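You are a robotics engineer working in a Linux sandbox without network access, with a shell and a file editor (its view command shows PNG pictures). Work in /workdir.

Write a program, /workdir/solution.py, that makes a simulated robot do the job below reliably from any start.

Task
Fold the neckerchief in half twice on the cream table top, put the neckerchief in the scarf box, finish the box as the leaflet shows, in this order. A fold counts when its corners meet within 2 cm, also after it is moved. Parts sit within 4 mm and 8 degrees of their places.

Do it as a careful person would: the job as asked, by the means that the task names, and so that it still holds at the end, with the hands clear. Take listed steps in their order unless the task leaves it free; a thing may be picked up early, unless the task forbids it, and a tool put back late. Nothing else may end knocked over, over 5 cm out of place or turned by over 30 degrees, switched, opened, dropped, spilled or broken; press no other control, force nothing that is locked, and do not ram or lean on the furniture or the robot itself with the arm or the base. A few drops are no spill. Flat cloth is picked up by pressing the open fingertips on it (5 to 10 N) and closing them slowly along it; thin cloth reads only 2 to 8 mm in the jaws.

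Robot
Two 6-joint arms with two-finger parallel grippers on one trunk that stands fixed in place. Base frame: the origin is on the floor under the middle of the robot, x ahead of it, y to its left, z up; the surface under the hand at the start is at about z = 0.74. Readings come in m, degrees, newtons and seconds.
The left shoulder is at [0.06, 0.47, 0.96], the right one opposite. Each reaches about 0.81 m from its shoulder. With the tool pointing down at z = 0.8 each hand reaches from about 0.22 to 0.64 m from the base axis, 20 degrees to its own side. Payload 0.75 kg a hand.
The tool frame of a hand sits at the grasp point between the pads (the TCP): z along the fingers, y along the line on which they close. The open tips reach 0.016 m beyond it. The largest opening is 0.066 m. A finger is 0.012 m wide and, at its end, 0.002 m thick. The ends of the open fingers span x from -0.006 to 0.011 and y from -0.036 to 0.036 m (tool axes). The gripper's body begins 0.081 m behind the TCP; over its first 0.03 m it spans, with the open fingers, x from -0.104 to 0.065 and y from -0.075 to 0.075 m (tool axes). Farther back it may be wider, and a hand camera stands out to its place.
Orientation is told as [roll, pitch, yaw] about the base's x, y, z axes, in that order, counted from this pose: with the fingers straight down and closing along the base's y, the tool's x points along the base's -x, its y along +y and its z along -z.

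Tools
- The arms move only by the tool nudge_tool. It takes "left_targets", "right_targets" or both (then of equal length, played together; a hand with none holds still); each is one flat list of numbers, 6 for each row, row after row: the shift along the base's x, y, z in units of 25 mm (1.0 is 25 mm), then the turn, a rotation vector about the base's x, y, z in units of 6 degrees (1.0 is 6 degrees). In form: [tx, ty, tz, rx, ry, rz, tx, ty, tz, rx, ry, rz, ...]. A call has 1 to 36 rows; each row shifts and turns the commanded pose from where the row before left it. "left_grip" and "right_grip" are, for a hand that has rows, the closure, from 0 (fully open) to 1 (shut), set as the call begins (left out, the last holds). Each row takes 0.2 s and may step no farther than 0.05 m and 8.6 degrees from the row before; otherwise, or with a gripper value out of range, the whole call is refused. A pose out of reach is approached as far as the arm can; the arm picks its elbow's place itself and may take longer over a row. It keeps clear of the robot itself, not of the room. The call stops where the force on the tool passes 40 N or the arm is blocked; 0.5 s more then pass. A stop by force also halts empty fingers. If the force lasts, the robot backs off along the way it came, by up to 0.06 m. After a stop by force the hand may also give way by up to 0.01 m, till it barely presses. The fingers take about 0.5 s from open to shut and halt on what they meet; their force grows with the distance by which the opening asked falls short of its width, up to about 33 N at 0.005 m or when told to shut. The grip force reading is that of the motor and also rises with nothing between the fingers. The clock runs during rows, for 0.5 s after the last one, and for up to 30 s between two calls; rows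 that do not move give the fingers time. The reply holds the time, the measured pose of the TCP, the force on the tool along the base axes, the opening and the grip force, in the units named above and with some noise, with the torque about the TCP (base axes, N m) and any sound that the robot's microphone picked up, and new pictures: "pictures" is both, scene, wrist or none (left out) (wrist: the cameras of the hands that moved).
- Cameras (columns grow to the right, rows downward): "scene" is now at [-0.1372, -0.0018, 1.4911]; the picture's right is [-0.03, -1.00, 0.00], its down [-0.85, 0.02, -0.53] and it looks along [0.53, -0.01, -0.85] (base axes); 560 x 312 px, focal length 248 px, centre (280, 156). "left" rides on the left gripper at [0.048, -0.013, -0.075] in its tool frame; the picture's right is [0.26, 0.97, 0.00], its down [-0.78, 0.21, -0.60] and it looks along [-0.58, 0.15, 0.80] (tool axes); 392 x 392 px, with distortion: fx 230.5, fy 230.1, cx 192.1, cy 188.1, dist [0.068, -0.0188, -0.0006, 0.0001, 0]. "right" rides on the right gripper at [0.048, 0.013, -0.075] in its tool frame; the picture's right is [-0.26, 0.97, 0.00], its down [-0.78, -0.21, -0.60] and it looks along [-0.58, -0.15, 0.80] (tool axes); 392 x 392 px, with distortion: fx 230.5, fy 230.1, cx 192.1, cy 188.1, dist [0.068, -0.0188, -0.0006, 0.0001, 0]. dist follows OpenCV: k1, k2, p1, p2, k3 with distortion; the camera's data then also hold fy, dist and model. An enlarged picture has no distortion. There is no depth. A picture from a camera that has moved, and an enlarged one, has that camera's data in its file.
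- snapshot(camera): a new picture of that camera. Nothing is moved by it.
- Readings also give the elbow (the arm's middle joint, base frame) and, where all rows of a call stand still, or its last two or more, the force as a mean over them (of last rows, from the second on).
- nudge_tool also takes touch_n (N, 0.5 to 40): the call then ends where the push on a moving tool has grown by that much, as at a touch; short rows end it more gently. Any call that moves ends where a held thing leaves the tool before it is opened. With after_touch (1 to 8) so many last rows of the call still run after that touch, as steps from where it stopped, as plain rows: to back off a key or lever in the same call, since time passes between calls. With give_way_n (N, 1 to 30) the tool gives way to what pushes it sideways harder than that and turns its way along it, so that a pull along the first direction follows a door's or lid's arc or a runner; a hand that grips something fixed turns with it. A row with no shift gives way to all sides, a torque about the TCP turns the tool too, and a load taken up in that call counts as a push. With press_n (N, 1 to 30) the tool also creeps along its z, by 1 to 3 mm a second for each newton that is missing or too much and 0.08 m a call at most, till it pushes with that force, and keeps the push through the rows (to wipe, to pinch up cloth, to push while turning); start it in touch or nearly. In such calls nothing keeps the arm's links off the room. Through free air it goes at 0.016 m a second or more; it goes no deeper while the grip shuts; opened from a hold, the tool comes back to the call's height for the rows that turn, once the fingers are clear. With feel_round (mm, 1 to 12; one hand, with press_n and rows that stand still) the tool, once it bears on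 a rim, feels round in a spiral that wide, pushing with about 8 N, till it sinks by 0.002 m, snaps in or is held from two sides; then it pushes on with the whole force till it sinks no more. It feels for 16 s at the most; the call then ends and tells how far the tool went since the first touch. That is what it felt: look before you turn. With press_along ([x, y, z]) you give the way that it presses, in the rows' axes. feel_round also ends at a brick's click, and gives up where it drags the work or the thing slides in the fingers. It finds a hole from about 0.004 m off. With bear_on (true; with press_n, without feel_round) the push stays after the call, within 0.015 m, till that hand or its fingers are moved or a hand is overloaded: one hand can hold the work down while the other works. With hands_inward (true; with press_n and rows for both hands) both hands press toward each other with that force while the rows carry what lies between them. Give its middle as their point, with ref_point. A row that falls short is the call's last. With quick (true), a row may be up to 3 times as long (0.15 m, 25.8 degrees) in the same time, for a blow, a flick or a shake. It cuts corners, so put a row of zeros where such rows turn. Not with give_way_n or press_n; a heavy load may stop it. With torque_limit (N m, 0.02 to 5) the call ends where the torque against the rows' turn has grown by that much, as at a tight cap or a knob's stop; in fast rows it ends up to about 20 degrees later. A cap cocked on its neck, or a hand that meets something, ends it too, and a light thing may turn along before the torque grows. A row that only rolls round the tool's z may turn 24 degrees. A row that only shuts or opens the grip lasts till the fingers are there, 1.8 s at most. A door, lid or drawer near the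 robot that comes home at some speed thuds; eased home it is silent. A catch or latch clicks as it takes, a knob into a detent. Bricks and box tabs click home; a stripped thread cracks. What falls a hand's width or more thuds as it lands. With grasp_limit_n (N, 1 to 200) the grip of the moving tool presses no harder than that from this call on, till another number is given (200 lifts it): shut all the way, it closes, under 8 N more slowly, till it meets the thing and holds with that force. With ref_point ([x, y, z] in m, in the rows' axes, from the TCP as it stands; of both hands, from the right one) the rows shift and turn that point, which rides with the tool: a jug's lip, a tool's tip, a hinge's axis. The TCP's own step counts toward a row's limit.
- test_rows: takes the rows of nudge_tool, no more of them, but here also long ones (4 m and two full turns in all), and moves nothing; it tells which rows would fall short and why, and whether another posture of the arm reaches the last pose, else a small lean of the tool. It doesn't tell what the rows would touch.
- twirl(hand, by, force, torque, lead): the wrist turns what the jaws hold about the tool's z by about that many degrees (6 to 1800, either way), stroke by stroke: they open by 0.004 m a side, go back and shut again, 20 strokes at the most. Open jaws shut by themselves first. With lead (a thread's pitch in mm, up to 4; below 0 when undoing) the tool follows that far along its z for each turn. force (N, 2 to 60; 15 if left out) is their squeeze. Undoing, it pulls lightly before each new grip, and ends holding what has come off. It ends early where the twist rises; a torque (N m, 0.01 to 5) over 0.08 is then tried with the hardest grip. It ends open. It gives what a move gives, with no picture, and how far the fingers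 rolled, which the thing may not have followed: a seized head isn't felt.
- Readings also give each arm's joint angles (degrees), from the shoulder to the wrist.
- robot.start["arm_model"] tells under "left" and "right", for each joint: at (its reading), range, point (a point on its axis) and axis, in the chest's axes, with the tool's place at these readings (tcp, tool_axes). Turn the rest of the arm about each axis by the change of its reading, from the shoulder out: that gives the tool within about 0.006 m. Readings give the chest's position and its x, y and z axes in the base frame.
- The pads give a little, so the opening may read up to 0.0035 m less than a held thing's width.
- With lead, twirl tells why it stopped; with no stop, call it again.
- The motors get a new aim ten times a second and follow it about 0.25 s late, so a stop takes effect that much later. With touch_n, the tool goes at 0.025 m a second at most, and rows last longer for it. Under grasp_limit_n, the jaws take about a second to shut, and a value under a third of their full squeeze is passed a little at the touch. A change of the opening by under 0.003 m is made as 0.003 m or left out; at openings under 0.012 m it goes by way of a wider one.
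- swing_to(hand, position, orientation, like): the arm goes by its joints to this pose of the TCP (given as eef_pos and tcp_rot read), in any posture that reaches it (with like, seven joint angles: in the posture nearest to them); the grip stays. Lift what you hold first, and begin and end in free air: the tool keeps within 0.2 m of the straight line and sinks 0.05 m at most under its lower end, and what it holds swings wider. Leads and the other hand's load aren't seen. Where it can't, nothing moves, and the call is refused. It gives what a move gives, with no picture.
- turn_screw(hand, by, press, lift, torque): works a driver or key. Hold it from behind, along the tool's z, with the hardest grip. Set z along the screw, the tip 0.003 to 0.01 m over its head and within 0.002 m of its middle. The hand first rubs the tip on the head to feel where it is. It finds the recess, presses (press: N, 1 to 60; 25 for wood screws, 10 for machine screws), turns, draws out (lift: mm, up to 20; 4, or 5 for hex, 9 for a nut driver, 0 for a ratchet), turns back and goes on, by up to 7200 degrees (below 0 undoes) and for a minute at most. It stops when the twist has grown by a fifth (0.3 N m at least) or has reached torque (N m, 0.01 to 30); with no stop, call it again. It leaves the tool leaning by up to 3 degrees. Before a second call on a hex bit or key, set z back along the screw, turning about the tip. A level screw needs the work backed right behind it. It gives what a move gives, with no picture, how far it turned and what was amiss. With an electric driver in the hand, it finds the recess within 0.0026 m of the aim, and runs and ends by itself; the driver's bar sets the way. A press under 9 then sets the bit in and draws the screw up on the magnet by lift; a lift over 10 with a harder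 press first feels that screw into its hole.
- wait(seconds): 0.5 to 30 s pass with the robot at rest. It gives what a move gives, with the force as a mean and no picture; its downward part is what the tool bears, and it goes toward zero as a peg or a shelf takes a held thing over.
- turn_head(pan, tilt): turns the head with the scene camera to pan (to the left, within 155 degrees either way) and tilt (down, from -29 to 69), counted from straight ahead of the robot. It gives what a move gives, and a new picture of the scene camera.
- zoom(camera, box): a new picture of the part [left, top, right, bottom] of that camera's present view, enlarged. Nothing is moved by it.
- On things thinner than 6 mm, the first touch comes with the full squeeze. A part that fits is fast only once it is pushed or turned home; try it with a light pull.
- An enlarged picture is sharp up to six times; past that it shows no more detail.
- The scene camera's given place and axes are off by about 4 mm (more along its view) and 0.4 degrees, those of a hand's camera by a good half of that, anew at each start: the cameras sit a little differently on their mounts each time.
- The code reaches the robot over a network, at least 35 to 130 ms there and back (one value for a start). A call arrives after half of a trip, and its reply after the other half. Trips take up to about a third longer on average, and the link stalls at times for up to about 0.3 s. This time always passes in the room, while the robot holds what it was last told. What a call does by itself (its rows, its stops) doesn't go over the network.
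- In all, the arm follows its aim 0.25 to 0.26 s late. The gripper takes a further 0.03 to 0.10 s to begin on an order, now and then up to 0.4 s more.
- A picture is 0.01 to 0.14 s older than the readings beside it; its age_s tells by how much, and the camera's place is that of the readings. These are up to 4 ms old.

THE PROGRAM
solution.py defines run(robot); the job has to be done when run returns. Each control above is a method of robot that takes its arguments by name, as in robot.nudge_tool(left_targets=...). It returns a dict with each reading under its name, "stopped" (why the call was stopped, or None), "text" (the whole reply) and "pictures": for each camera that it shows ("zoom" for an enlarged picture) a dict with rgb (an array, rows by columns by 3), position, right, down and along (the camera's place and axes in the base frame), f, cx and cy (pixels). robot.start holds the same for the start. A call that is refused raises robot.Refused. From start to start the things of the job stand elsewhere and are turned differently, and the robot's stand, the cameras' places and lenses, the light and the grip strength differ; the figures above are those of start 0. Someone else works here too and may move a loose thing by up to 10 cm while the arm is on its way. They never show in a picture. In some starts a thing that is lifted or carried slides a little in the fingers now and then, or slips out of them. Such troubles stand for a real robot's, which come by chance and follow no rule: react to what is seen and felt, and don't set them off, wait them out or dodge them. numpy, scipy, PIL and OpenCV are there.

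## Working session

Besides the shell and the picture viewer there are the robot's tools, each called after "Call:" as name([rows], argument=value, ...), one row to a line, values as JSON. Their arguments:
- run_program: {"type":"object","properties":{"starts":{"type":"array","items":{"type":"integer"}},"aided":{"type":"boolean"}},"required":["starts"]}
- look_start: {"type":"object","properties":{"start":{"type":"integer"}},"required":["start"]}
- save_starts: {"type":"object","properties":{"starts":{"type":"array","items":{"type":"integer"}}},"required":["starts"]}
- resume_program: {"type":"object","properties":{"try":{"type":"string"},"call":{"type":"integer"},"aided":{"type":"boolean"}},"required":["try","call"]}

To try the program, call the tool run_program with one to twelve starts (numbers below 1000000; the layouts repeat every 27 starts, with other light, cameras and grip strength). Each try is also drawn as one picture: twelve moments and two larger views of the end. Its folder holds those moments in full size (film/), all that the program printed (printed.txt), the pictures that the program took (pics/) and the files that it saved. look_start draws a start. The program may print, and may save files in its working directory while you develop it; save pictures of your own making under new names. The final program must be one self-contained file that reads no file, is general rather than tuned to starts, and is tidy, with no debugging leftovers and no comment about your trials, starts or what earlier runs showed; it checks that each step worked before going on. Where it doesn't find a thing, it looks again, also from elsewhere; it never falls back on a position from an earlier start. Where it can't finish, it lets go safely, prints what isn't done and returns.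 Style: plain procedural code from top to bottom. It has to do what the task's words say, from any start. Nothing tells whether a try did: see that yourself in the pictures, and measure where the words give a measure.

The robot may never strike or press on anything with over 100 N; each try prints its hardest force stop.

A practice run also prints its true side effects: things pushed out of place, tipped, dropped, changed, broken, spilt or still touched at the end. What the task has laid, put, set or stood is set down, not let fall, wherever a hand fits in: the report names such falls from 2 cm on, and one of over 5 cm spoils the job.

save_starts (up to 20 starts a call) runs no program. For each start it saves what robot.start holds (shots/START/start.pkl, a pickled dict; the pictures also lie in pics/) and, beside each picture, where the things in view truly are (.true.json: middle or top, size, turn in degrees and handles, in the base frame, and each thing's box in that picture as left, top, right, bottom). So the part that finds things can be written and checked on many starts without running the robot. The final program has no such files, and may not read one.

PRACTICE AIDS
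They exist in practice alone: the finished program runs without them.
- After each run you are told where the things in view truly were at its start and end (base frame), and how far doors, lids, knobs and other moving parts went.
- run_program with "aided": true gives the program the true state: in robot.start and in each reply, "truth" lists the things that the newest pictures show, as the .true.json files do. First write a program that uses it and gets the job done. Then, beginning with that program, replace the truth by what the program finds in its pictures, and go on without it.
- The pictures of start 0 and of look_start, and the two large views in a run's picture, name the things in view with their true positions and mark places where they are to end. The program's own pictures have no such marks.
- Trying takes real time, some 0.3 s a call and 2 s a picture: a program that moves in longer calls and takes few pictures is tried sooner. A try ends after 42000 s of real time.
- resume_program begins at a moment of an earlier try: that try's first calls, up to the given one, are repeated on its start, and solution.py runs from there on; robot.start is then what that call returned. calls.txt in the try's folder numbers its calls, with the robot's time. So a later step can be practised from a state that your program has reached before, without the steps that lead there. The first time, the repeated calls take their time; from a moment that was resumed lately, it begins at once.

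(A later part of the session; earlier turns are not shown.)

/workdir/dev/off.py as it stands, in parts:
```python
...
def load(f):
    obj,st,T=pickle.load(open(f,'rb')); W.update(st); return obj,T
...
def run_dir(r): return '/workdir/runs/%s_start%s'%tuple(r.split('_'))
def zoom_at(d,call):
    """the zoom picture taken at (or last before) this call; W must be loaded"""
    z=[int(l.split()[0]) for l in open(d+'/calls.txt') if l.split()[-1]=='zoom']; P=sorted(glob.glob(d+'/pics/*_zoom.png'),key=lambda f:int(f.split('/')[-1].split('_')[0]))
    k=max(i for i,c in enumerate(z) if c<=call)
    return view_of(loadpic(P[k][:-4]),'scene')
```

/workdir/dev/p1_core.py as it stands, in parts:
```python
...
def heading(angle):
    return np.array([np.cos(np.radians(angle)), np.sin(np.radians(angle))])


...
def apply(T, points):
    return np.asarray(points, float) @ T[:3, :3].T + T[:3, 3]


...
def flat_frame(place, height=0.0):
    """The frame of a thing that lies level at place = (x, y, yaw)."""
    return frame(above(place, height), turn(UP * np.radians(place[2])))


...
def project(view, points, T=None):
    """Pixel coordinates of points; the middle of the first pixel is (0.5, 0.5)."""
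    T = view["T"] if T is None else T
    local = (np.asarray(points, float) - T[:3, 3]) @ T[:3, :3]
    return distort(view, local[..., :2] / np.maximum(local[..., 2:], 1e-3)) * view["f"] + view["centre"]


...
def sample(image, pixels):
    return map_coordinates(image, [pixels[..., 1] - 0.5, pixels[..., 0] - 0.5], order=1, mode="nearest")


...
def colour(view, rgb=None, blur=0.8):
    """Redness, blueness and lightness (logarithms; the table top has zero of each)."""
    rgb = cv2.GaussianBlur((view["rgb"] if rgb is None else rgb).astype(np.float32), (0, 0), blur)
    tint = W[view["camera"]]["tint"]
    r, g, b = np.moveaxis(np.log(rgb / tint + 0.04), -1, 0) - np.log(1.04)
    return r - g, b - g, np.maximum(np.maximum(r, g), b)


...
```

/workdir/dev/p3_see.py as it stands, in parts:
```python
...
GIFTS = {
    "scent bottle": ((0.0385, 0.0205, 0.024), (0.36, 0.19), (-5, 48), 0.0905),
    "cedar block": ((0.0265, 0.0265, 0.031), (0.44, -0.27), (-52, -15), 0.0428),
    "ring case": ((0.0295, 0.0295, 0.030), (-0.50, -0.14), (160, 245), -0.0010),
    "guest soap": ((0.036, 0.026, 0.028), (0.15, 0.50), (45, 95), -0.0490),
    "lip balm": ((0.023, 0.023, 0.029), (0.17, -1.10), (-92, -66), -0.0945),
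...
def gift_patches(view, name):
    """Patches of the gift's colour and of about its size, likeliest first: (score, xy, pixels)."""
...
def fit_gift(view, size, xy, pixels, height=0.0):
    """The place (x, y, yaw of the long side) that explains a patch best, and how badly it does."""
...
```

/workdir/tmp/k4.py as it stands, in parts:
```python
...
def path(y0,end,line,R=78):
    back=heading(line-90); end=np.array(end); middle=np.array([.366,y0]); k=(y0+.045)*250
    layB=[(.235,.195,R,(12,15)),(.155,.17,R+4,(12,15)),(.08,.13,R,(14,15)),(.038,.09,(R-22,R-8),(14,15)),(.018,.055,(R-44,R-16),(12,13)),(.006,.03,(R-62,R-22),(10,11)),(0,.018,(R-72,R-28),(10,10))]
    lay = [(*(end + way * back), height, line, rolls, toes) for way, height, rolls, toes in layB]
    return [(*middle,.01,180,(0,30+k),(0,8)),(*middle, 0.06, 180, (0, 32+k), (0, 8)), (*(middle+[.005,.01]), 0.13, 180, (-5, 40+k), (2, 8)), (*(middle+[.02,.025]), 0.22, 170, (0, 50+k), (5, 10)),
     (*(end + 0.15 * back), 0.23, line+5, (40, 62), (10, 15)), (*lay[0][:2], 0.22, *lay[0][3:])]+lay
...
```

View /workdir/tmp/a.png

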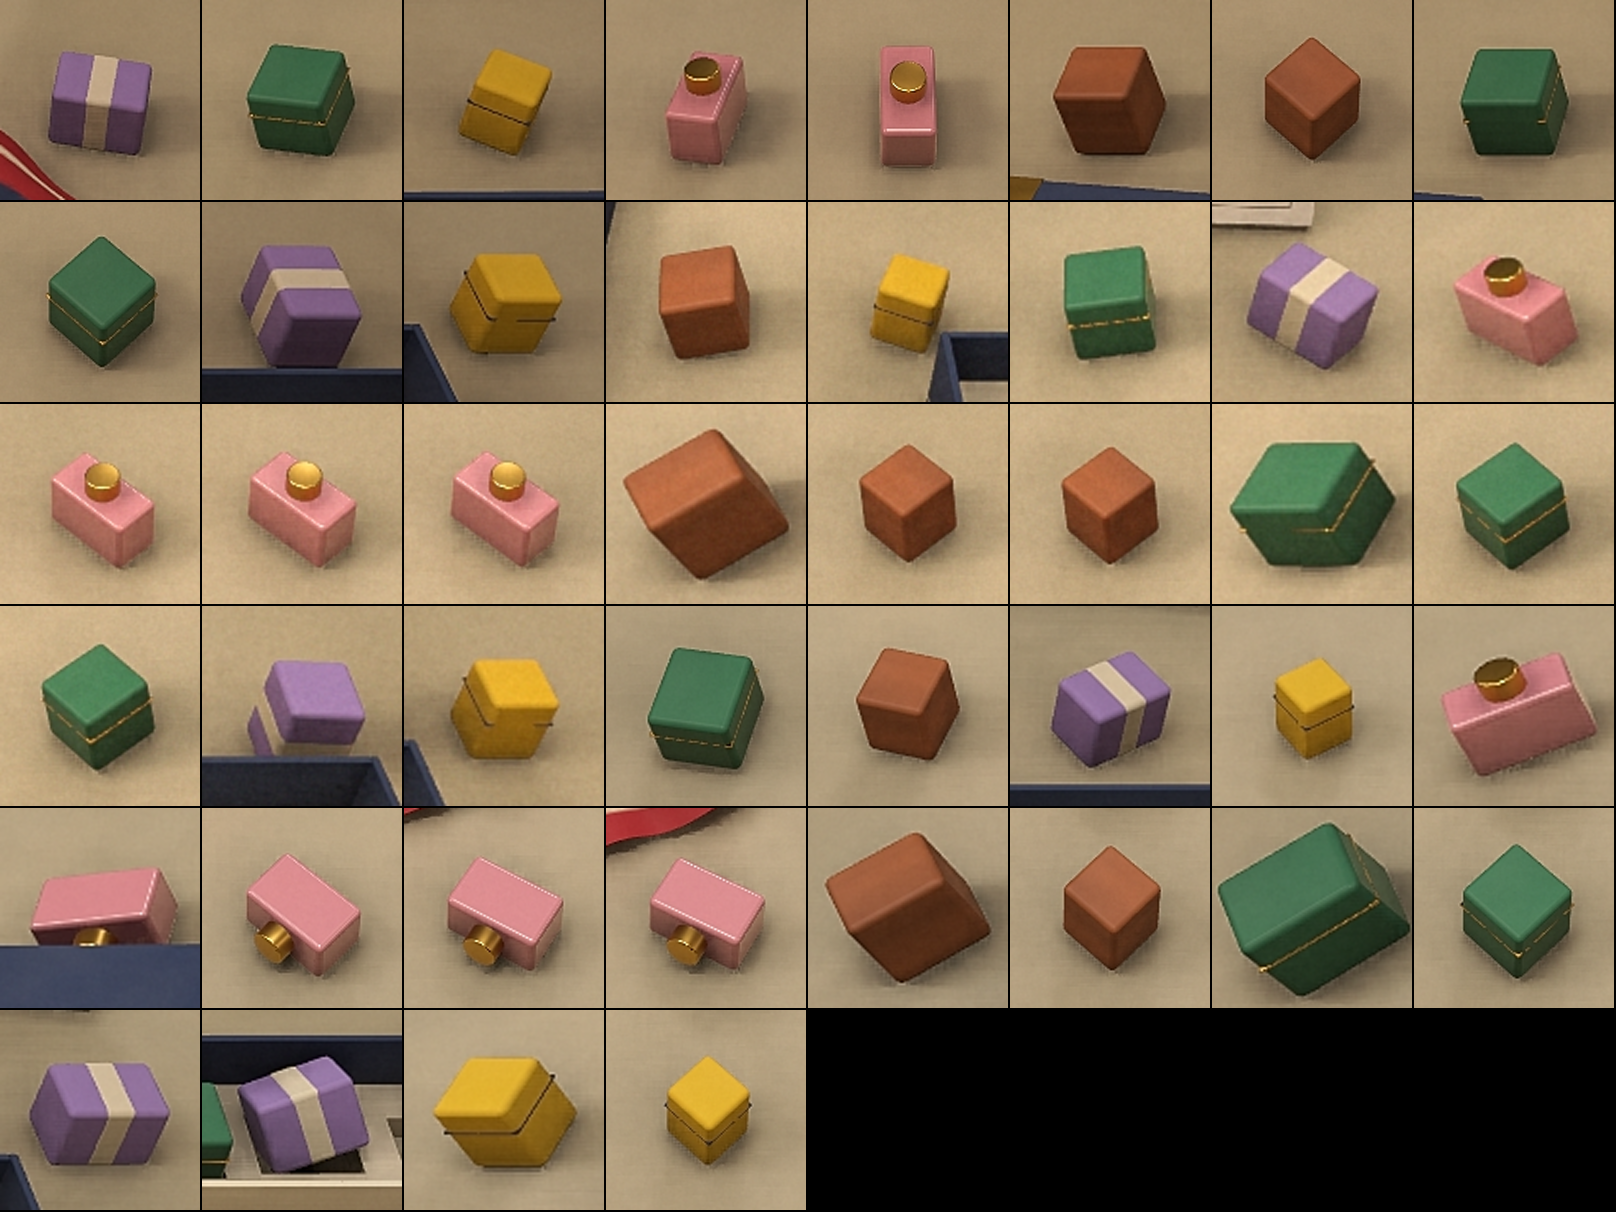

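```bash
cd /workdir; sed -n '/MARK gifts/,$p' runs/095_start11/log.txt | grep -v "gift_in\|at grip\|set down" | cut -c1-140 | head -90
```

```text
992 #525 MARK gifts 525
992 #532 pack scent bottle [ 0.718  0.382 58.771] None inf
992 #532 move left scent bottle [ 0.718  0.382 58.771] (270, 30) [ 0.52  -0.009 45.   ]
1014 #541 gripped 0.0384 16.0 [ 1.545 -1.623  0.661]
1036 #558 pack scent bottle [ 0.523 -0.009 44.924] None inf
1036 #558 move right scent bottle [ 0.523 -0.009 44.924] (0, 18) [ 0.52  -0.089 45.   ]
1061 #569 gripped 0.0204 12.7 [-1.501 -0.497 -4.819]
1078 #585 seated? scent bottle [  0.001   0.156 -42.558] 1.6385235704775427
1078 #586 pack scent bottle [ 0.524 -0.089 44.244] None inf
1078 #586 move right scent bottle [ 0.524 -0.089 44.244] (0, 6) [ 0.5   -0.109 45.   ]
1100 #596 gripped 0.0204 12.7 [ 0.297  1.391 -2.332]
1117 #614 seated? scent bottle [ -0.021   0.134 -42.229] 1.6020388740931233
1117 #615 pack scent bottle [ 0.501 -0.111 45.075] (0, 0) 0.041240416610799184
1136 #624 gripped 0.0204 12.8 [ 0.71  -0.32  -3.035]
1148 #634 over [ 1.997  1.822 18.243] [ 0.448 -0.242  0.094] [0.5, 0.1, 0.0] 0.0204
1150 #635 pressed [ 2.227 -0.552  7.946] [-0.178 -0.312  0.244] [-2.0, -1.2, 12.8] 0.0204
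1153 #636 more [ 2.322 -0.656  7.849] [-0.179 -0.31   0.244] [-4.8, -1.8, 12.4] 0.0204
1161 #646 seated? scent bottle [-0.    -0.    -4.173] 0.8277341179893496
1161 #646 DONE pack_gift scent bottle
1161 #653 pack cedar block [ 0.361  0.651 44.134] None inf
1161 #653 move left cedar block [ 0.361  0.651 44.134] (0, 0) [  0.5     0.091 315.   ]
1177 #658 gripped 0.0264 12.8 [-2.186  0.071 -1.815]
1200 #676 pack cedar block [ 0.502  0.091 46.076] None inf
1200 #676 move left cedar block [ 0.502  0.091 46.076] (270, 0) [ 0.5    0.091 45.   ]
1223 #686 gripped 0.0264 15.5 [ 1.273 -0.596 -1.332]
1240 #704 pack cedar block [ 0.501  0.092 44.925] None inf
1240 #704 move left cedar block [ 0.501  0.092 44.925] (270, 0) [ 0.5    0.091 45.   ]
1260 #712 gripped 0.0264 15.2 [ 0.066  0.294 -3.424]
1272 #723 !! nudge_tool None ['left hand out of reach, approached as far as the arm can: row 1 (row 1: the arm is stretched; short by 0.01 m
1273 #730 pack cedar block [ 0.5    0.092 44.831] None inf
1273 #730 move left cedar block [ 0.5    0.092 44.831] (270, 0) [ 0.5    0.091 45.   ]
1291 #739 gripped 0.0264 14.9 [-2.737  0.995 -4.871]
1308 #757 pack cedar block [ 0.505  0.089 45.33 ] None inf
1308 #757 move left cedar block [ 0.505  0.089 45.33 ] (270, 0) [ 0.5    0.091 45.   ]
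1329 #766 gripped 0.0264 14.8 [-0.626  2.866 -2.053]
1342 #777 !! nudge_tool None ['left hand out of reach, approached as far as the arm can: row 3 (row 3: the arm is stretched; short by 0.005 
1348 #785 pack cedar block [ 0.5    0.092 45.469] None inf
1348 #785 move left cedar block [ 0.5    0.092 45.469] (270, 0) [ 0.5    0.091 45.   ]
1369 #794 gripped 0.0264 14.4 [-2.221  3.41  -5.228]
1381 #805 !! nudge_tool None ['left hand out of reach, approached as far as the arm can: row 3 (row 3: the arm is stretched; short by 0.006 
1387 #813 pack cedar block [ 0.501  0.091 45.877] None inf
1387 #813 move left cedar block [ 0.501  0.091 45.877] (270, 0) [ 0.5    0.091 45.   ]
1409 #822 gripped 0.0264 12.9 [-1.032 -0.561 -5.851]
1421 #832 !! nudge_tool None ['left hand out of reach, approached as far as the arm can: row 3 (row 3: the arm is stretched; short by 0.014 
1427 #840 pack cedar block [ 0.499  0.092 45.491] None inf
1427 #840 move left cedar block [ 0.499  0.092 45.491] (270, 0) [ 0.5    0.091 45.   ]
1449 #849 gripped 0.0264 15.4 [-2.129  1.517 -6.186]
1465 #866 pack cedar block [ 0.501  0.093 44.993] None inf
1465 #866 move left cedar block [ 0.501  0.093 44.993] (270, 0) [ 0.5    0.091 45.   ]
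1483 #871 gripped 0.0264 12.2 [-2.714  2.446 -3.25 ]
1500 #889 pack cedar block [ 0.503  0.091 45.454] None inf
1500 #889 move left cedar block [ 0.503  0.091 45.454] (270, 0) [ 0.5    0.091 45.   ]
1521 #897 gripped 0.0264 15.5 [-1.999  2.604 -3.418]
1536 #914 pack cedar block [ 0.5    0.092 44.867] None inf
1536 #914 move left cedar block [ 0.5    0.092 44.867] (270, 0) [ 0.5    0.091 45.   ]
1558 #923 gripped 0.0264 15.5 [-2.932  1.047 -4.5  ]
1574 #940 pack cedar block [ 0.501  0.092 45.476] None inf
1574 #940 move left cedar block [ 0.501  0.092 45.476] (270, 0) [ 0.5    0.091 45.   ]
1597 #948 gripped 0.0264 15.3 [ 1.648 -1.816  0.104]
1609 #958 EXC pack_gift Trouble('the cedar block is not in its pocket') pack_gift<stage
1616 #968 pack ring case [ 0.521  0.653 89.288] None inf
1616 #968 move left ring case [ 0.521  0.653 89.288] (270, 0) [ 0.5    0.171 45.   ]
1638 #977 gripped 0.0292 15.1 [ 1.195  0.236 -1.966]
1660 #994 pack ring case [ 0.504  0.168 45.163] None inf
1660 #994 move left ring case [ 0.504  0.168 45.163] (270, 0) [ 0.5    0.171 45.   ]
1684 #1003 gripped 0.0292 14.9 [-1.589 -0.714 -1.028]
1700 #1021 pack ring case [ 0.499  0.174 45.496] None inf
1700 #1021 move left ring case [ 0.499  0.174 45.496] (270, 0) [ 0.5    0.171 45.   ]
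1727 #1032 gripped 0.0292 15.0 [-3.07   0.579 -1.605]
1742 #1049 pack ring case [ 0.502  0.171 45.33 ] None inf
1742 #1049 move left ring case [ 0.502  0.171 45.33 ] (270, 0) [ 0.5    0.171 45.   ]
1767 #1060 gripped 0.0292 15.5 [-0.584 -0.041 -1.735]
1783 #1078 pack ring case [ 0.501  0.171 45.93 ] None inf
1783 #1078 move left ring case [ 0.501  0.171 45.93 ] (270, 0) [ 0.5    0.171 45.   ]
1806 #1087 gripped 0.0292 15.1 [ 1.191  0.362 -0.109]
1823 #1105 pack ring case [ 0.499  0.173 45.651] None inf
1823 #1105 move left ring case [ 0.499  0.173 45.651] (270, 0) [ 0.5    0.171 45.   ]
1846 #1114 gripped 0.0292 14.7 [-1.194  1.104 -2.523]
1863 #1132 pack ring case [ 0.498  0.173 45.788] None inf
1863 #1132 move left ring case [ 0.498  0.173 45.788] (270, 0) [ 0.5    0.171 45.   ]
1883 #1138 gripped 0.0292 15.6 [-1.975  1.786 -1.319]
1899 #1156 pack ring case [ 0.502  0.172 45.349] None inf
1899 #1156 move left ring case [ 0.502  0.172 45.349] (270, 0) [ 0.5    0.171 45.   ]
1924 #1167 gripped 0.0292 15.0 [-0.856  1.045 -2.14 ]
1941 #1186 pack ring case [ 0.501  0.171 46.354] None inf
1941 #1186 move left ring case [ 0.501  0.171 46.354] (270, 0) [ 0.5    0.171 45.   ]
1964 #1195 gripped 0.0292 15.4 [ 0.648  0.19  -1.255]
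1980 #1213 pack ring case [ 0.501  0.172 45.628] None inf
1980 #1213 move left ring case [ 0.501  0.172 45.628] (270, 0) [ 0.5    0.171 45.   ]
2004 #1222 gripped 0.0292 15.4 [-1.228  0.653 -3.284]
```

```bash
cd /workdir; for a in "6:guest soap" "24:ring case" "9:cedar block" "2:guest soap"; do s=${a%%:*}; n=${a##*:}; echo == $a; sed -n '/MARK gifts/,$p' runs/095_start$s/log.txt | awk -v n="pack $n" '/ pack /{on=index($0,n)} on' | grep "gripped\|over\|pressed\|felt\|more\|seated\|left the" | tail -22 | grep -A6 -B1 " over " | head -9 | cut -c1-130; done; grep -h " pressed \[ *[-0-9]" runs/095_*/log.txt | sed 's/[][,]/ /g' | awk '{printf "%.0f/%.0f ", $6,$12}'
```

```text
== 6:guest soap
834 #548 gripped 0.0354 12.5 [ 0.407 -0.112 -0.634]
846 #557 over [ 0.391  3.503 18.52 ] [ 0.82  -0.012  0.008] [-7.6, 0.4, 2.3] 0.0354
849 #558 pressed [ 0.202 -0.195 12.2  ] [0.222 0.045 0.042] [-7.0, 0.2, 8.8] 0.0354
851 #559 more [ 0.515 -4.68   4.999] [-0.47  -0.091 -0.223] [-6.7, 0.5, 10.3] 0.0354
857 #571 seated? guest soap [  0.003  -0.001 -11.079] 1.9742764665947101
857 #580 seated? guest soap [  0.003  -0.001 -10.976] 1.8707730413776391
857 #589 seated? guest soap [  0.003  -0.001 -11.038] 1.9915713003081559
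857 #598 seated? lip balm [  0.024  -0.096 -47.311] 2.0055348934072184
== 24:ring case
1310 #715 gripped 0.0293 13.9 [-0.335 -0.867 -0.922]
1330 #727 over [ 1.387  0.994 19.412] [ 0.311 -0.357 -0.31 ] [1.4, -0.8, -0.2] 0.0292
1332 #728 pressed [ 4.742  0.557 13.254] [ 0.288 -1.049 -0.18 ] [-4.6, -0.6, 11.6] 0.0293
1344 #729 felt [5.644 1.095 6.495] [ 0.361 -2.05   0.165] [2.0, -0.5, 1.5] 0.0293
1346 #730 more [9.652 1.195 3.641] [ 0.421 -3.054  0.097] [-6.1, -0.4, 12.3] 0.0293
1353 #740 seated? ring case [  0.001  -0.001 -81.933] 2.002181769718259
1353 #747 seated? ring case [  0.001  -0.001 -81.811] 1.980720494124391
1353 #754 seated? ring case [ 0.001 -0.001  8.036] 2.011157478674067
== 9:cedar block
1459 #804 gripped 0.0262 16.2 [ 1.19  -0.384 -1.446]
1475 #814 over [ 1.544 -0.279 19.209] [-0.025 -0.105 -0.374] [-5.6, -0.7, 0.4] 0.0262
1477 #815 pressed [ 4.432  0.499 13.258] [ 0.241 -0.814 -0.426] [-5.7, -1.1, 9.5] 0.0262
1481 #816 felt [4.984 0.715 3.46 ] [ 0.212 -0.825 -0.363] [1.6, 1.0, 2.5] 0.0262
1488 #826 seated? cedar block [ -0.004   0.    -83.978] 1.237633191181498
== 2:guest soap
13/11 13/12 4/16 4/15 4/14 3/14 21/6 15/11 3/13 10/8 3/14 3/15 24/13 8/13 3/14 23/16 4/12 4/11 4/12 3/12 4/13 21/10 5/14 4/15 4/13 3/14 3/15 20/9 4/13 11/9 5/15 41/7 27/12 14/11 3/10 4/11 4/11 4/9 21/6 14/12 12/11 5/15 3/15 4/7 22/10 12/7 3/14 13/12 4/14 6/15 23/15 14/11 15/9 4/15 4/22 14/10 22/5 11/9 13/11 2/16 12/9 4/15 21/11 13/10 5/15 4/13 4/16 24/14 
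```

```bash
cd /workdir; for n in scent cedar ring guest lip; do echo -n "$n: "; grep -h "seated? $n" runs/095_*/log.txt | sed 's/[][,]/ /g' | awk '{d=sqrt($6*$6+$7*$7)*1000; k=sprintf("%.0f/%.0f/%.1f",d,$8,$9); if(d<12 && k!=last) printf "%s ",k; last=k}'; echo; done; python3 - <<'E'
import sys; sys.path.insert(0,'dev')
from off import *
import re
# heights of the lines
for name in ('ring case','lip balm'):
  for s in (0,2,5):
    d=run_dir('095_%d'%s); load(glob.glob(d+'/*_x.pkl')[0])
    l=[l for l in open(d+'/log.txt') if 'gift_in %s scene ['%name in l][-1]; c=int(l.split()[1][1:]); v=zoom_at(d,c)
    _,xy,px=gift_patches(v,name)[0]; size=GIFTS[name][0]; place,miss=fit_gift(v,size,xy,px); T=flat_frame(place)
    C=np.dstack(colour(v,blur=.4)); out=[]
    for z in np.arange(.012,.027,.001):
        vals=[]
        for a in range(0,360,90):
            n=heading(a); t=heading(a+90)
            P=np.array([[*(n*size[0]/2+t*k),z] for k in np.linspace(-.008,.008,9)])
            if (v['T'][:3,3]-apply(T,P[4]))@(T[:3,:2]@n)<.15: continue
            f=lambda dz:np.array([sample(C[...,i],project(v,apply(T,P+[0,0,dz]))) for i in range(3)])
            vals+=list(np.linalg.norm(f(0)-(f(.003)+f(-.003))/2,axis=0))
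        out.append(np.mean(vals))
    print(name,s,np.round(np.array(out)*100).astype(int))
E
```

```text
scent: 1/-3/0.9 0/-1/0.8 0/-4/0.8 1/-3/1.1 1/-2/0.6 0/-3/0.8 0/-1/0.8 1/-3/0.8 0/1/0.9 3/-6/1.7 
cedar: 1/-0/0.7 1/-90/0.7 2/3/0.6 1/2/0.7 1/0/0.6 0/-85/0.9 1/-0/0.8 1/-89/0.7 0/-88/0.8 2/-88/1.8 4/-84/1.2 
ring: 1/-92/0.8 2/-3/1.7 0/1/0.7 1/-90/1.0 0/-2/0.8 1/-91/1.0 0/-1/0.9 1/-82/2.0 1/8/2.0 1/-82/2.0 1/8/2.0 1/-82/2.0 2/8/2.0 1/-82/2.0 1/-89/1.0 2/-92/1.1 1/-92/1.1 
guest: 1/2/0.6 1/2/0.9 5/-7/2.9 0/-1/0.7 9/4/2.0 10/-3/2.1 9/4/2.2 9/4/2.1 9/4/2.3 9/4/2.1 1/-1/0.8 1/1/0.6 1/-3/1.0 2/1/1.9 3/-11/2.0 3/-11/1.9 3/-11/2.0 0/0/0.6 
lip: 1/-89/0.4 0/2/0.6 1/-88/0.6 1/0/0.4 0/-0/0.4 1/-89/0.4 1/-89/0.4 1/2/0.7 1/-91/0.7 0/-88/0.7 0/2/0.3 0/-0/0.7 
ring case 0 [ 4  8 11 15 19 14 28 32 15 16 15 10  8  7 11]
ring case 2 [ 4  6  7 12 15 10 20 22  8 12 11  6  7  7 12]
ring case 5 [ 6  8  8 14 13 11 25 20  8 13 10  5  6  6 12]
lip balm 0 [ 6  7 19 22 14 21 41 37 18 19 17 13  8 24 52]
lip balm 2 [ 7 14 11 18 21 14 29 17 20 27 17  7  8 28 51]
lip balm 5 [ 7  9 12 14 14 11 21 15 13 16 13 15 11 38 49]
```

```bash
cd /workdir; cp dev/p3_see.py tmp/p3_v101.py; cp dev/p4_gifts.py tmp/p4_v101.py; grep -n "def survey_poses" -A22 dev/p2_calib.py; grep -n "def locate_carton" -A16 dev/p2_calib.py; grep -n "def match_outline" -A22 dev/p2_calib.py
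```

```text
118:def survey_poses(hand, target):
119-    """Eight unlike postures from which the hand's camera sees the target."""
120-    poses = []
121-    for yaw, lean in ((-100, 15), (-70, -15), (-35, 15), (0, -10), (20, 20), (45, -20), (75, 25), (100, -10)):
122-        for distance, less in ((0.36, 0), (0.32, 0), (0.36, 10), (0.32, 10), (0.36, -10), (0.3, 20), (0.3, -20)):
123-            T = aimed_pose(hand, target, yaw * SIDE[hand], lean - less, distance)
124-            x, y, z = T[:3, 3]
125-            if 0.16 < x < 0.55 and y * SIDE[hand] > 0.1 and z > W["table"] + 0.16 and reaches(hand, T):
126-                poses.append(T)
127-                break
128-    return poses
129-
130-
131-def adjust(views):
132-    """Fits the joint offsets, the cameras' mounts, the table's height and both cartons' places to the views."""
133-    arm = [0.015, 0.01, 0.015, 0.04, 0.04, 0.06] + [0.004] * 3 + [0.002] * 3 + [0.002, 0.002, 1e-6] + [0.005] * 3
134-    spread = np.r_[arm * 2, [0.007] * 3 + [0.005] * 3, [0.02, 0.02, 3.0] * 2, 0.005]
135-    start = np.r_[np.zeros(42), W["box"], W["lid"], W["table"]]
136-
137-    def unpack(z):
138-        x = start + z * spread
139-        errors = {"scene": {"mount": nudged(np.eye(4), x[36:42])}}
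140-        for hand, part in zip(HANDS, (x[:18], x[18:36])):
80:def locate_carton(name):
81-    """The exact place of the box or the lid on the table, from the head camera; None if it isn't seen."""
82-    place = find_carton(name, look())
83-    if place is None:
84-        return None, None
85-    view = look_at(carton_corners(name, place), 0.04)
86-    for reach in (25, 12, 5, 3):
87-        edges = outline_edges(view, carton_corners(name, place), reach)
88-        if len(edges) < 30:
89-            return None, None
90-        place = least_squares(lambda p: edge_misses(view, carton_corners(name, p), edges), place,
91-                              loss="soft_l1", f_scale=reach / 8, x_scale=[1e-3, 1e-3, 0.3]).x
92-    return place, view
93-
94-
95-def nudged(T, x):
96-    return T @ frame(x[3:], turn(x[:3]))
99:def match_outline(view, corners):
100-    """Edge points of a block in a hand's picture whose camera place is only roughly known."""
101-    x, spread = np.zeros(6), np.array([0.05] * 3 + [0.01] * 3)
102-    for reach in (35, 25, 15, 8, 4, 3):
103-        edges = outline_edges(view, corners, reach, nudged(view["T"], x))
104-        if len(edges) < 20:
105-            return None
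106-        x = least_squares(lambda x: np.r_[edge_misses(view, corners, edges, nudged(view["T"], x)),
107-                                          x / spread * reach / 8], x, loss="soft_l1", f_scale=reach / 10).x
108-    return edges if np.median(abs(edge_misses(view, corners, edges, nudged(view["T"], x)))) < 0.4 else None
109-
110-
111-def aimed_pose(hand, target, yaw, lean, distance):
112-    """A pose whose camera, from that distance, has the target in the part of its picture that the fingers leave free."""
113-    R = tool_pose(np.zeros(3), yaw, lean)[:3, :3]
114-    sight = R @ unit([-0.35, 0.09 * SIDE[hand], 0.98])
115-    return frame(target - distance * sight - R @ [0.048, -0.013 * SIDE[hand], -0.075], R)
116-
117-
118-def survey_poses(hand, target):
119-    """Eight unlike postures from which the hand's camera sees the target."""
120-    poses = []
121-    for yaw, lean in ((-100, 15), (-70, -15), (-35, 15), (0, -10), (20, 20), (45, -20), (75, 25), (100, -10)):
```

```bash
cd /workdir; wc -l dev/*.py
```

```text
    14 dev/arm.py
    38 dev/base0.py
    12 dev/build.py
     8 dev/ed.py
    16 dev/m_all.py
    15 dev/m_cal.py
    12 dev/m_g.py
    16 dev/m_look.py
    18 dev/m_t.py
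    15 dev/m_x.py
     9 dev/m_y.py
    37 dev/mock.py
    66 dev/off.py
   445 dev/p1_core.py
   217 dev/p2_calib.py
   124 dev/p3_see.py
   333 dev/p4_gifts.py
   173 dev/p5_lid.py
   209 dev/p6_print.py
   269 dev/p7_cloth.py
   311 dev/p7b_fold.py
   180 dev/p7c_job.py
    82 dev/p8_dev.py
    67 dev/vis.py
    13 dev/x_util.py
  2699 total
```

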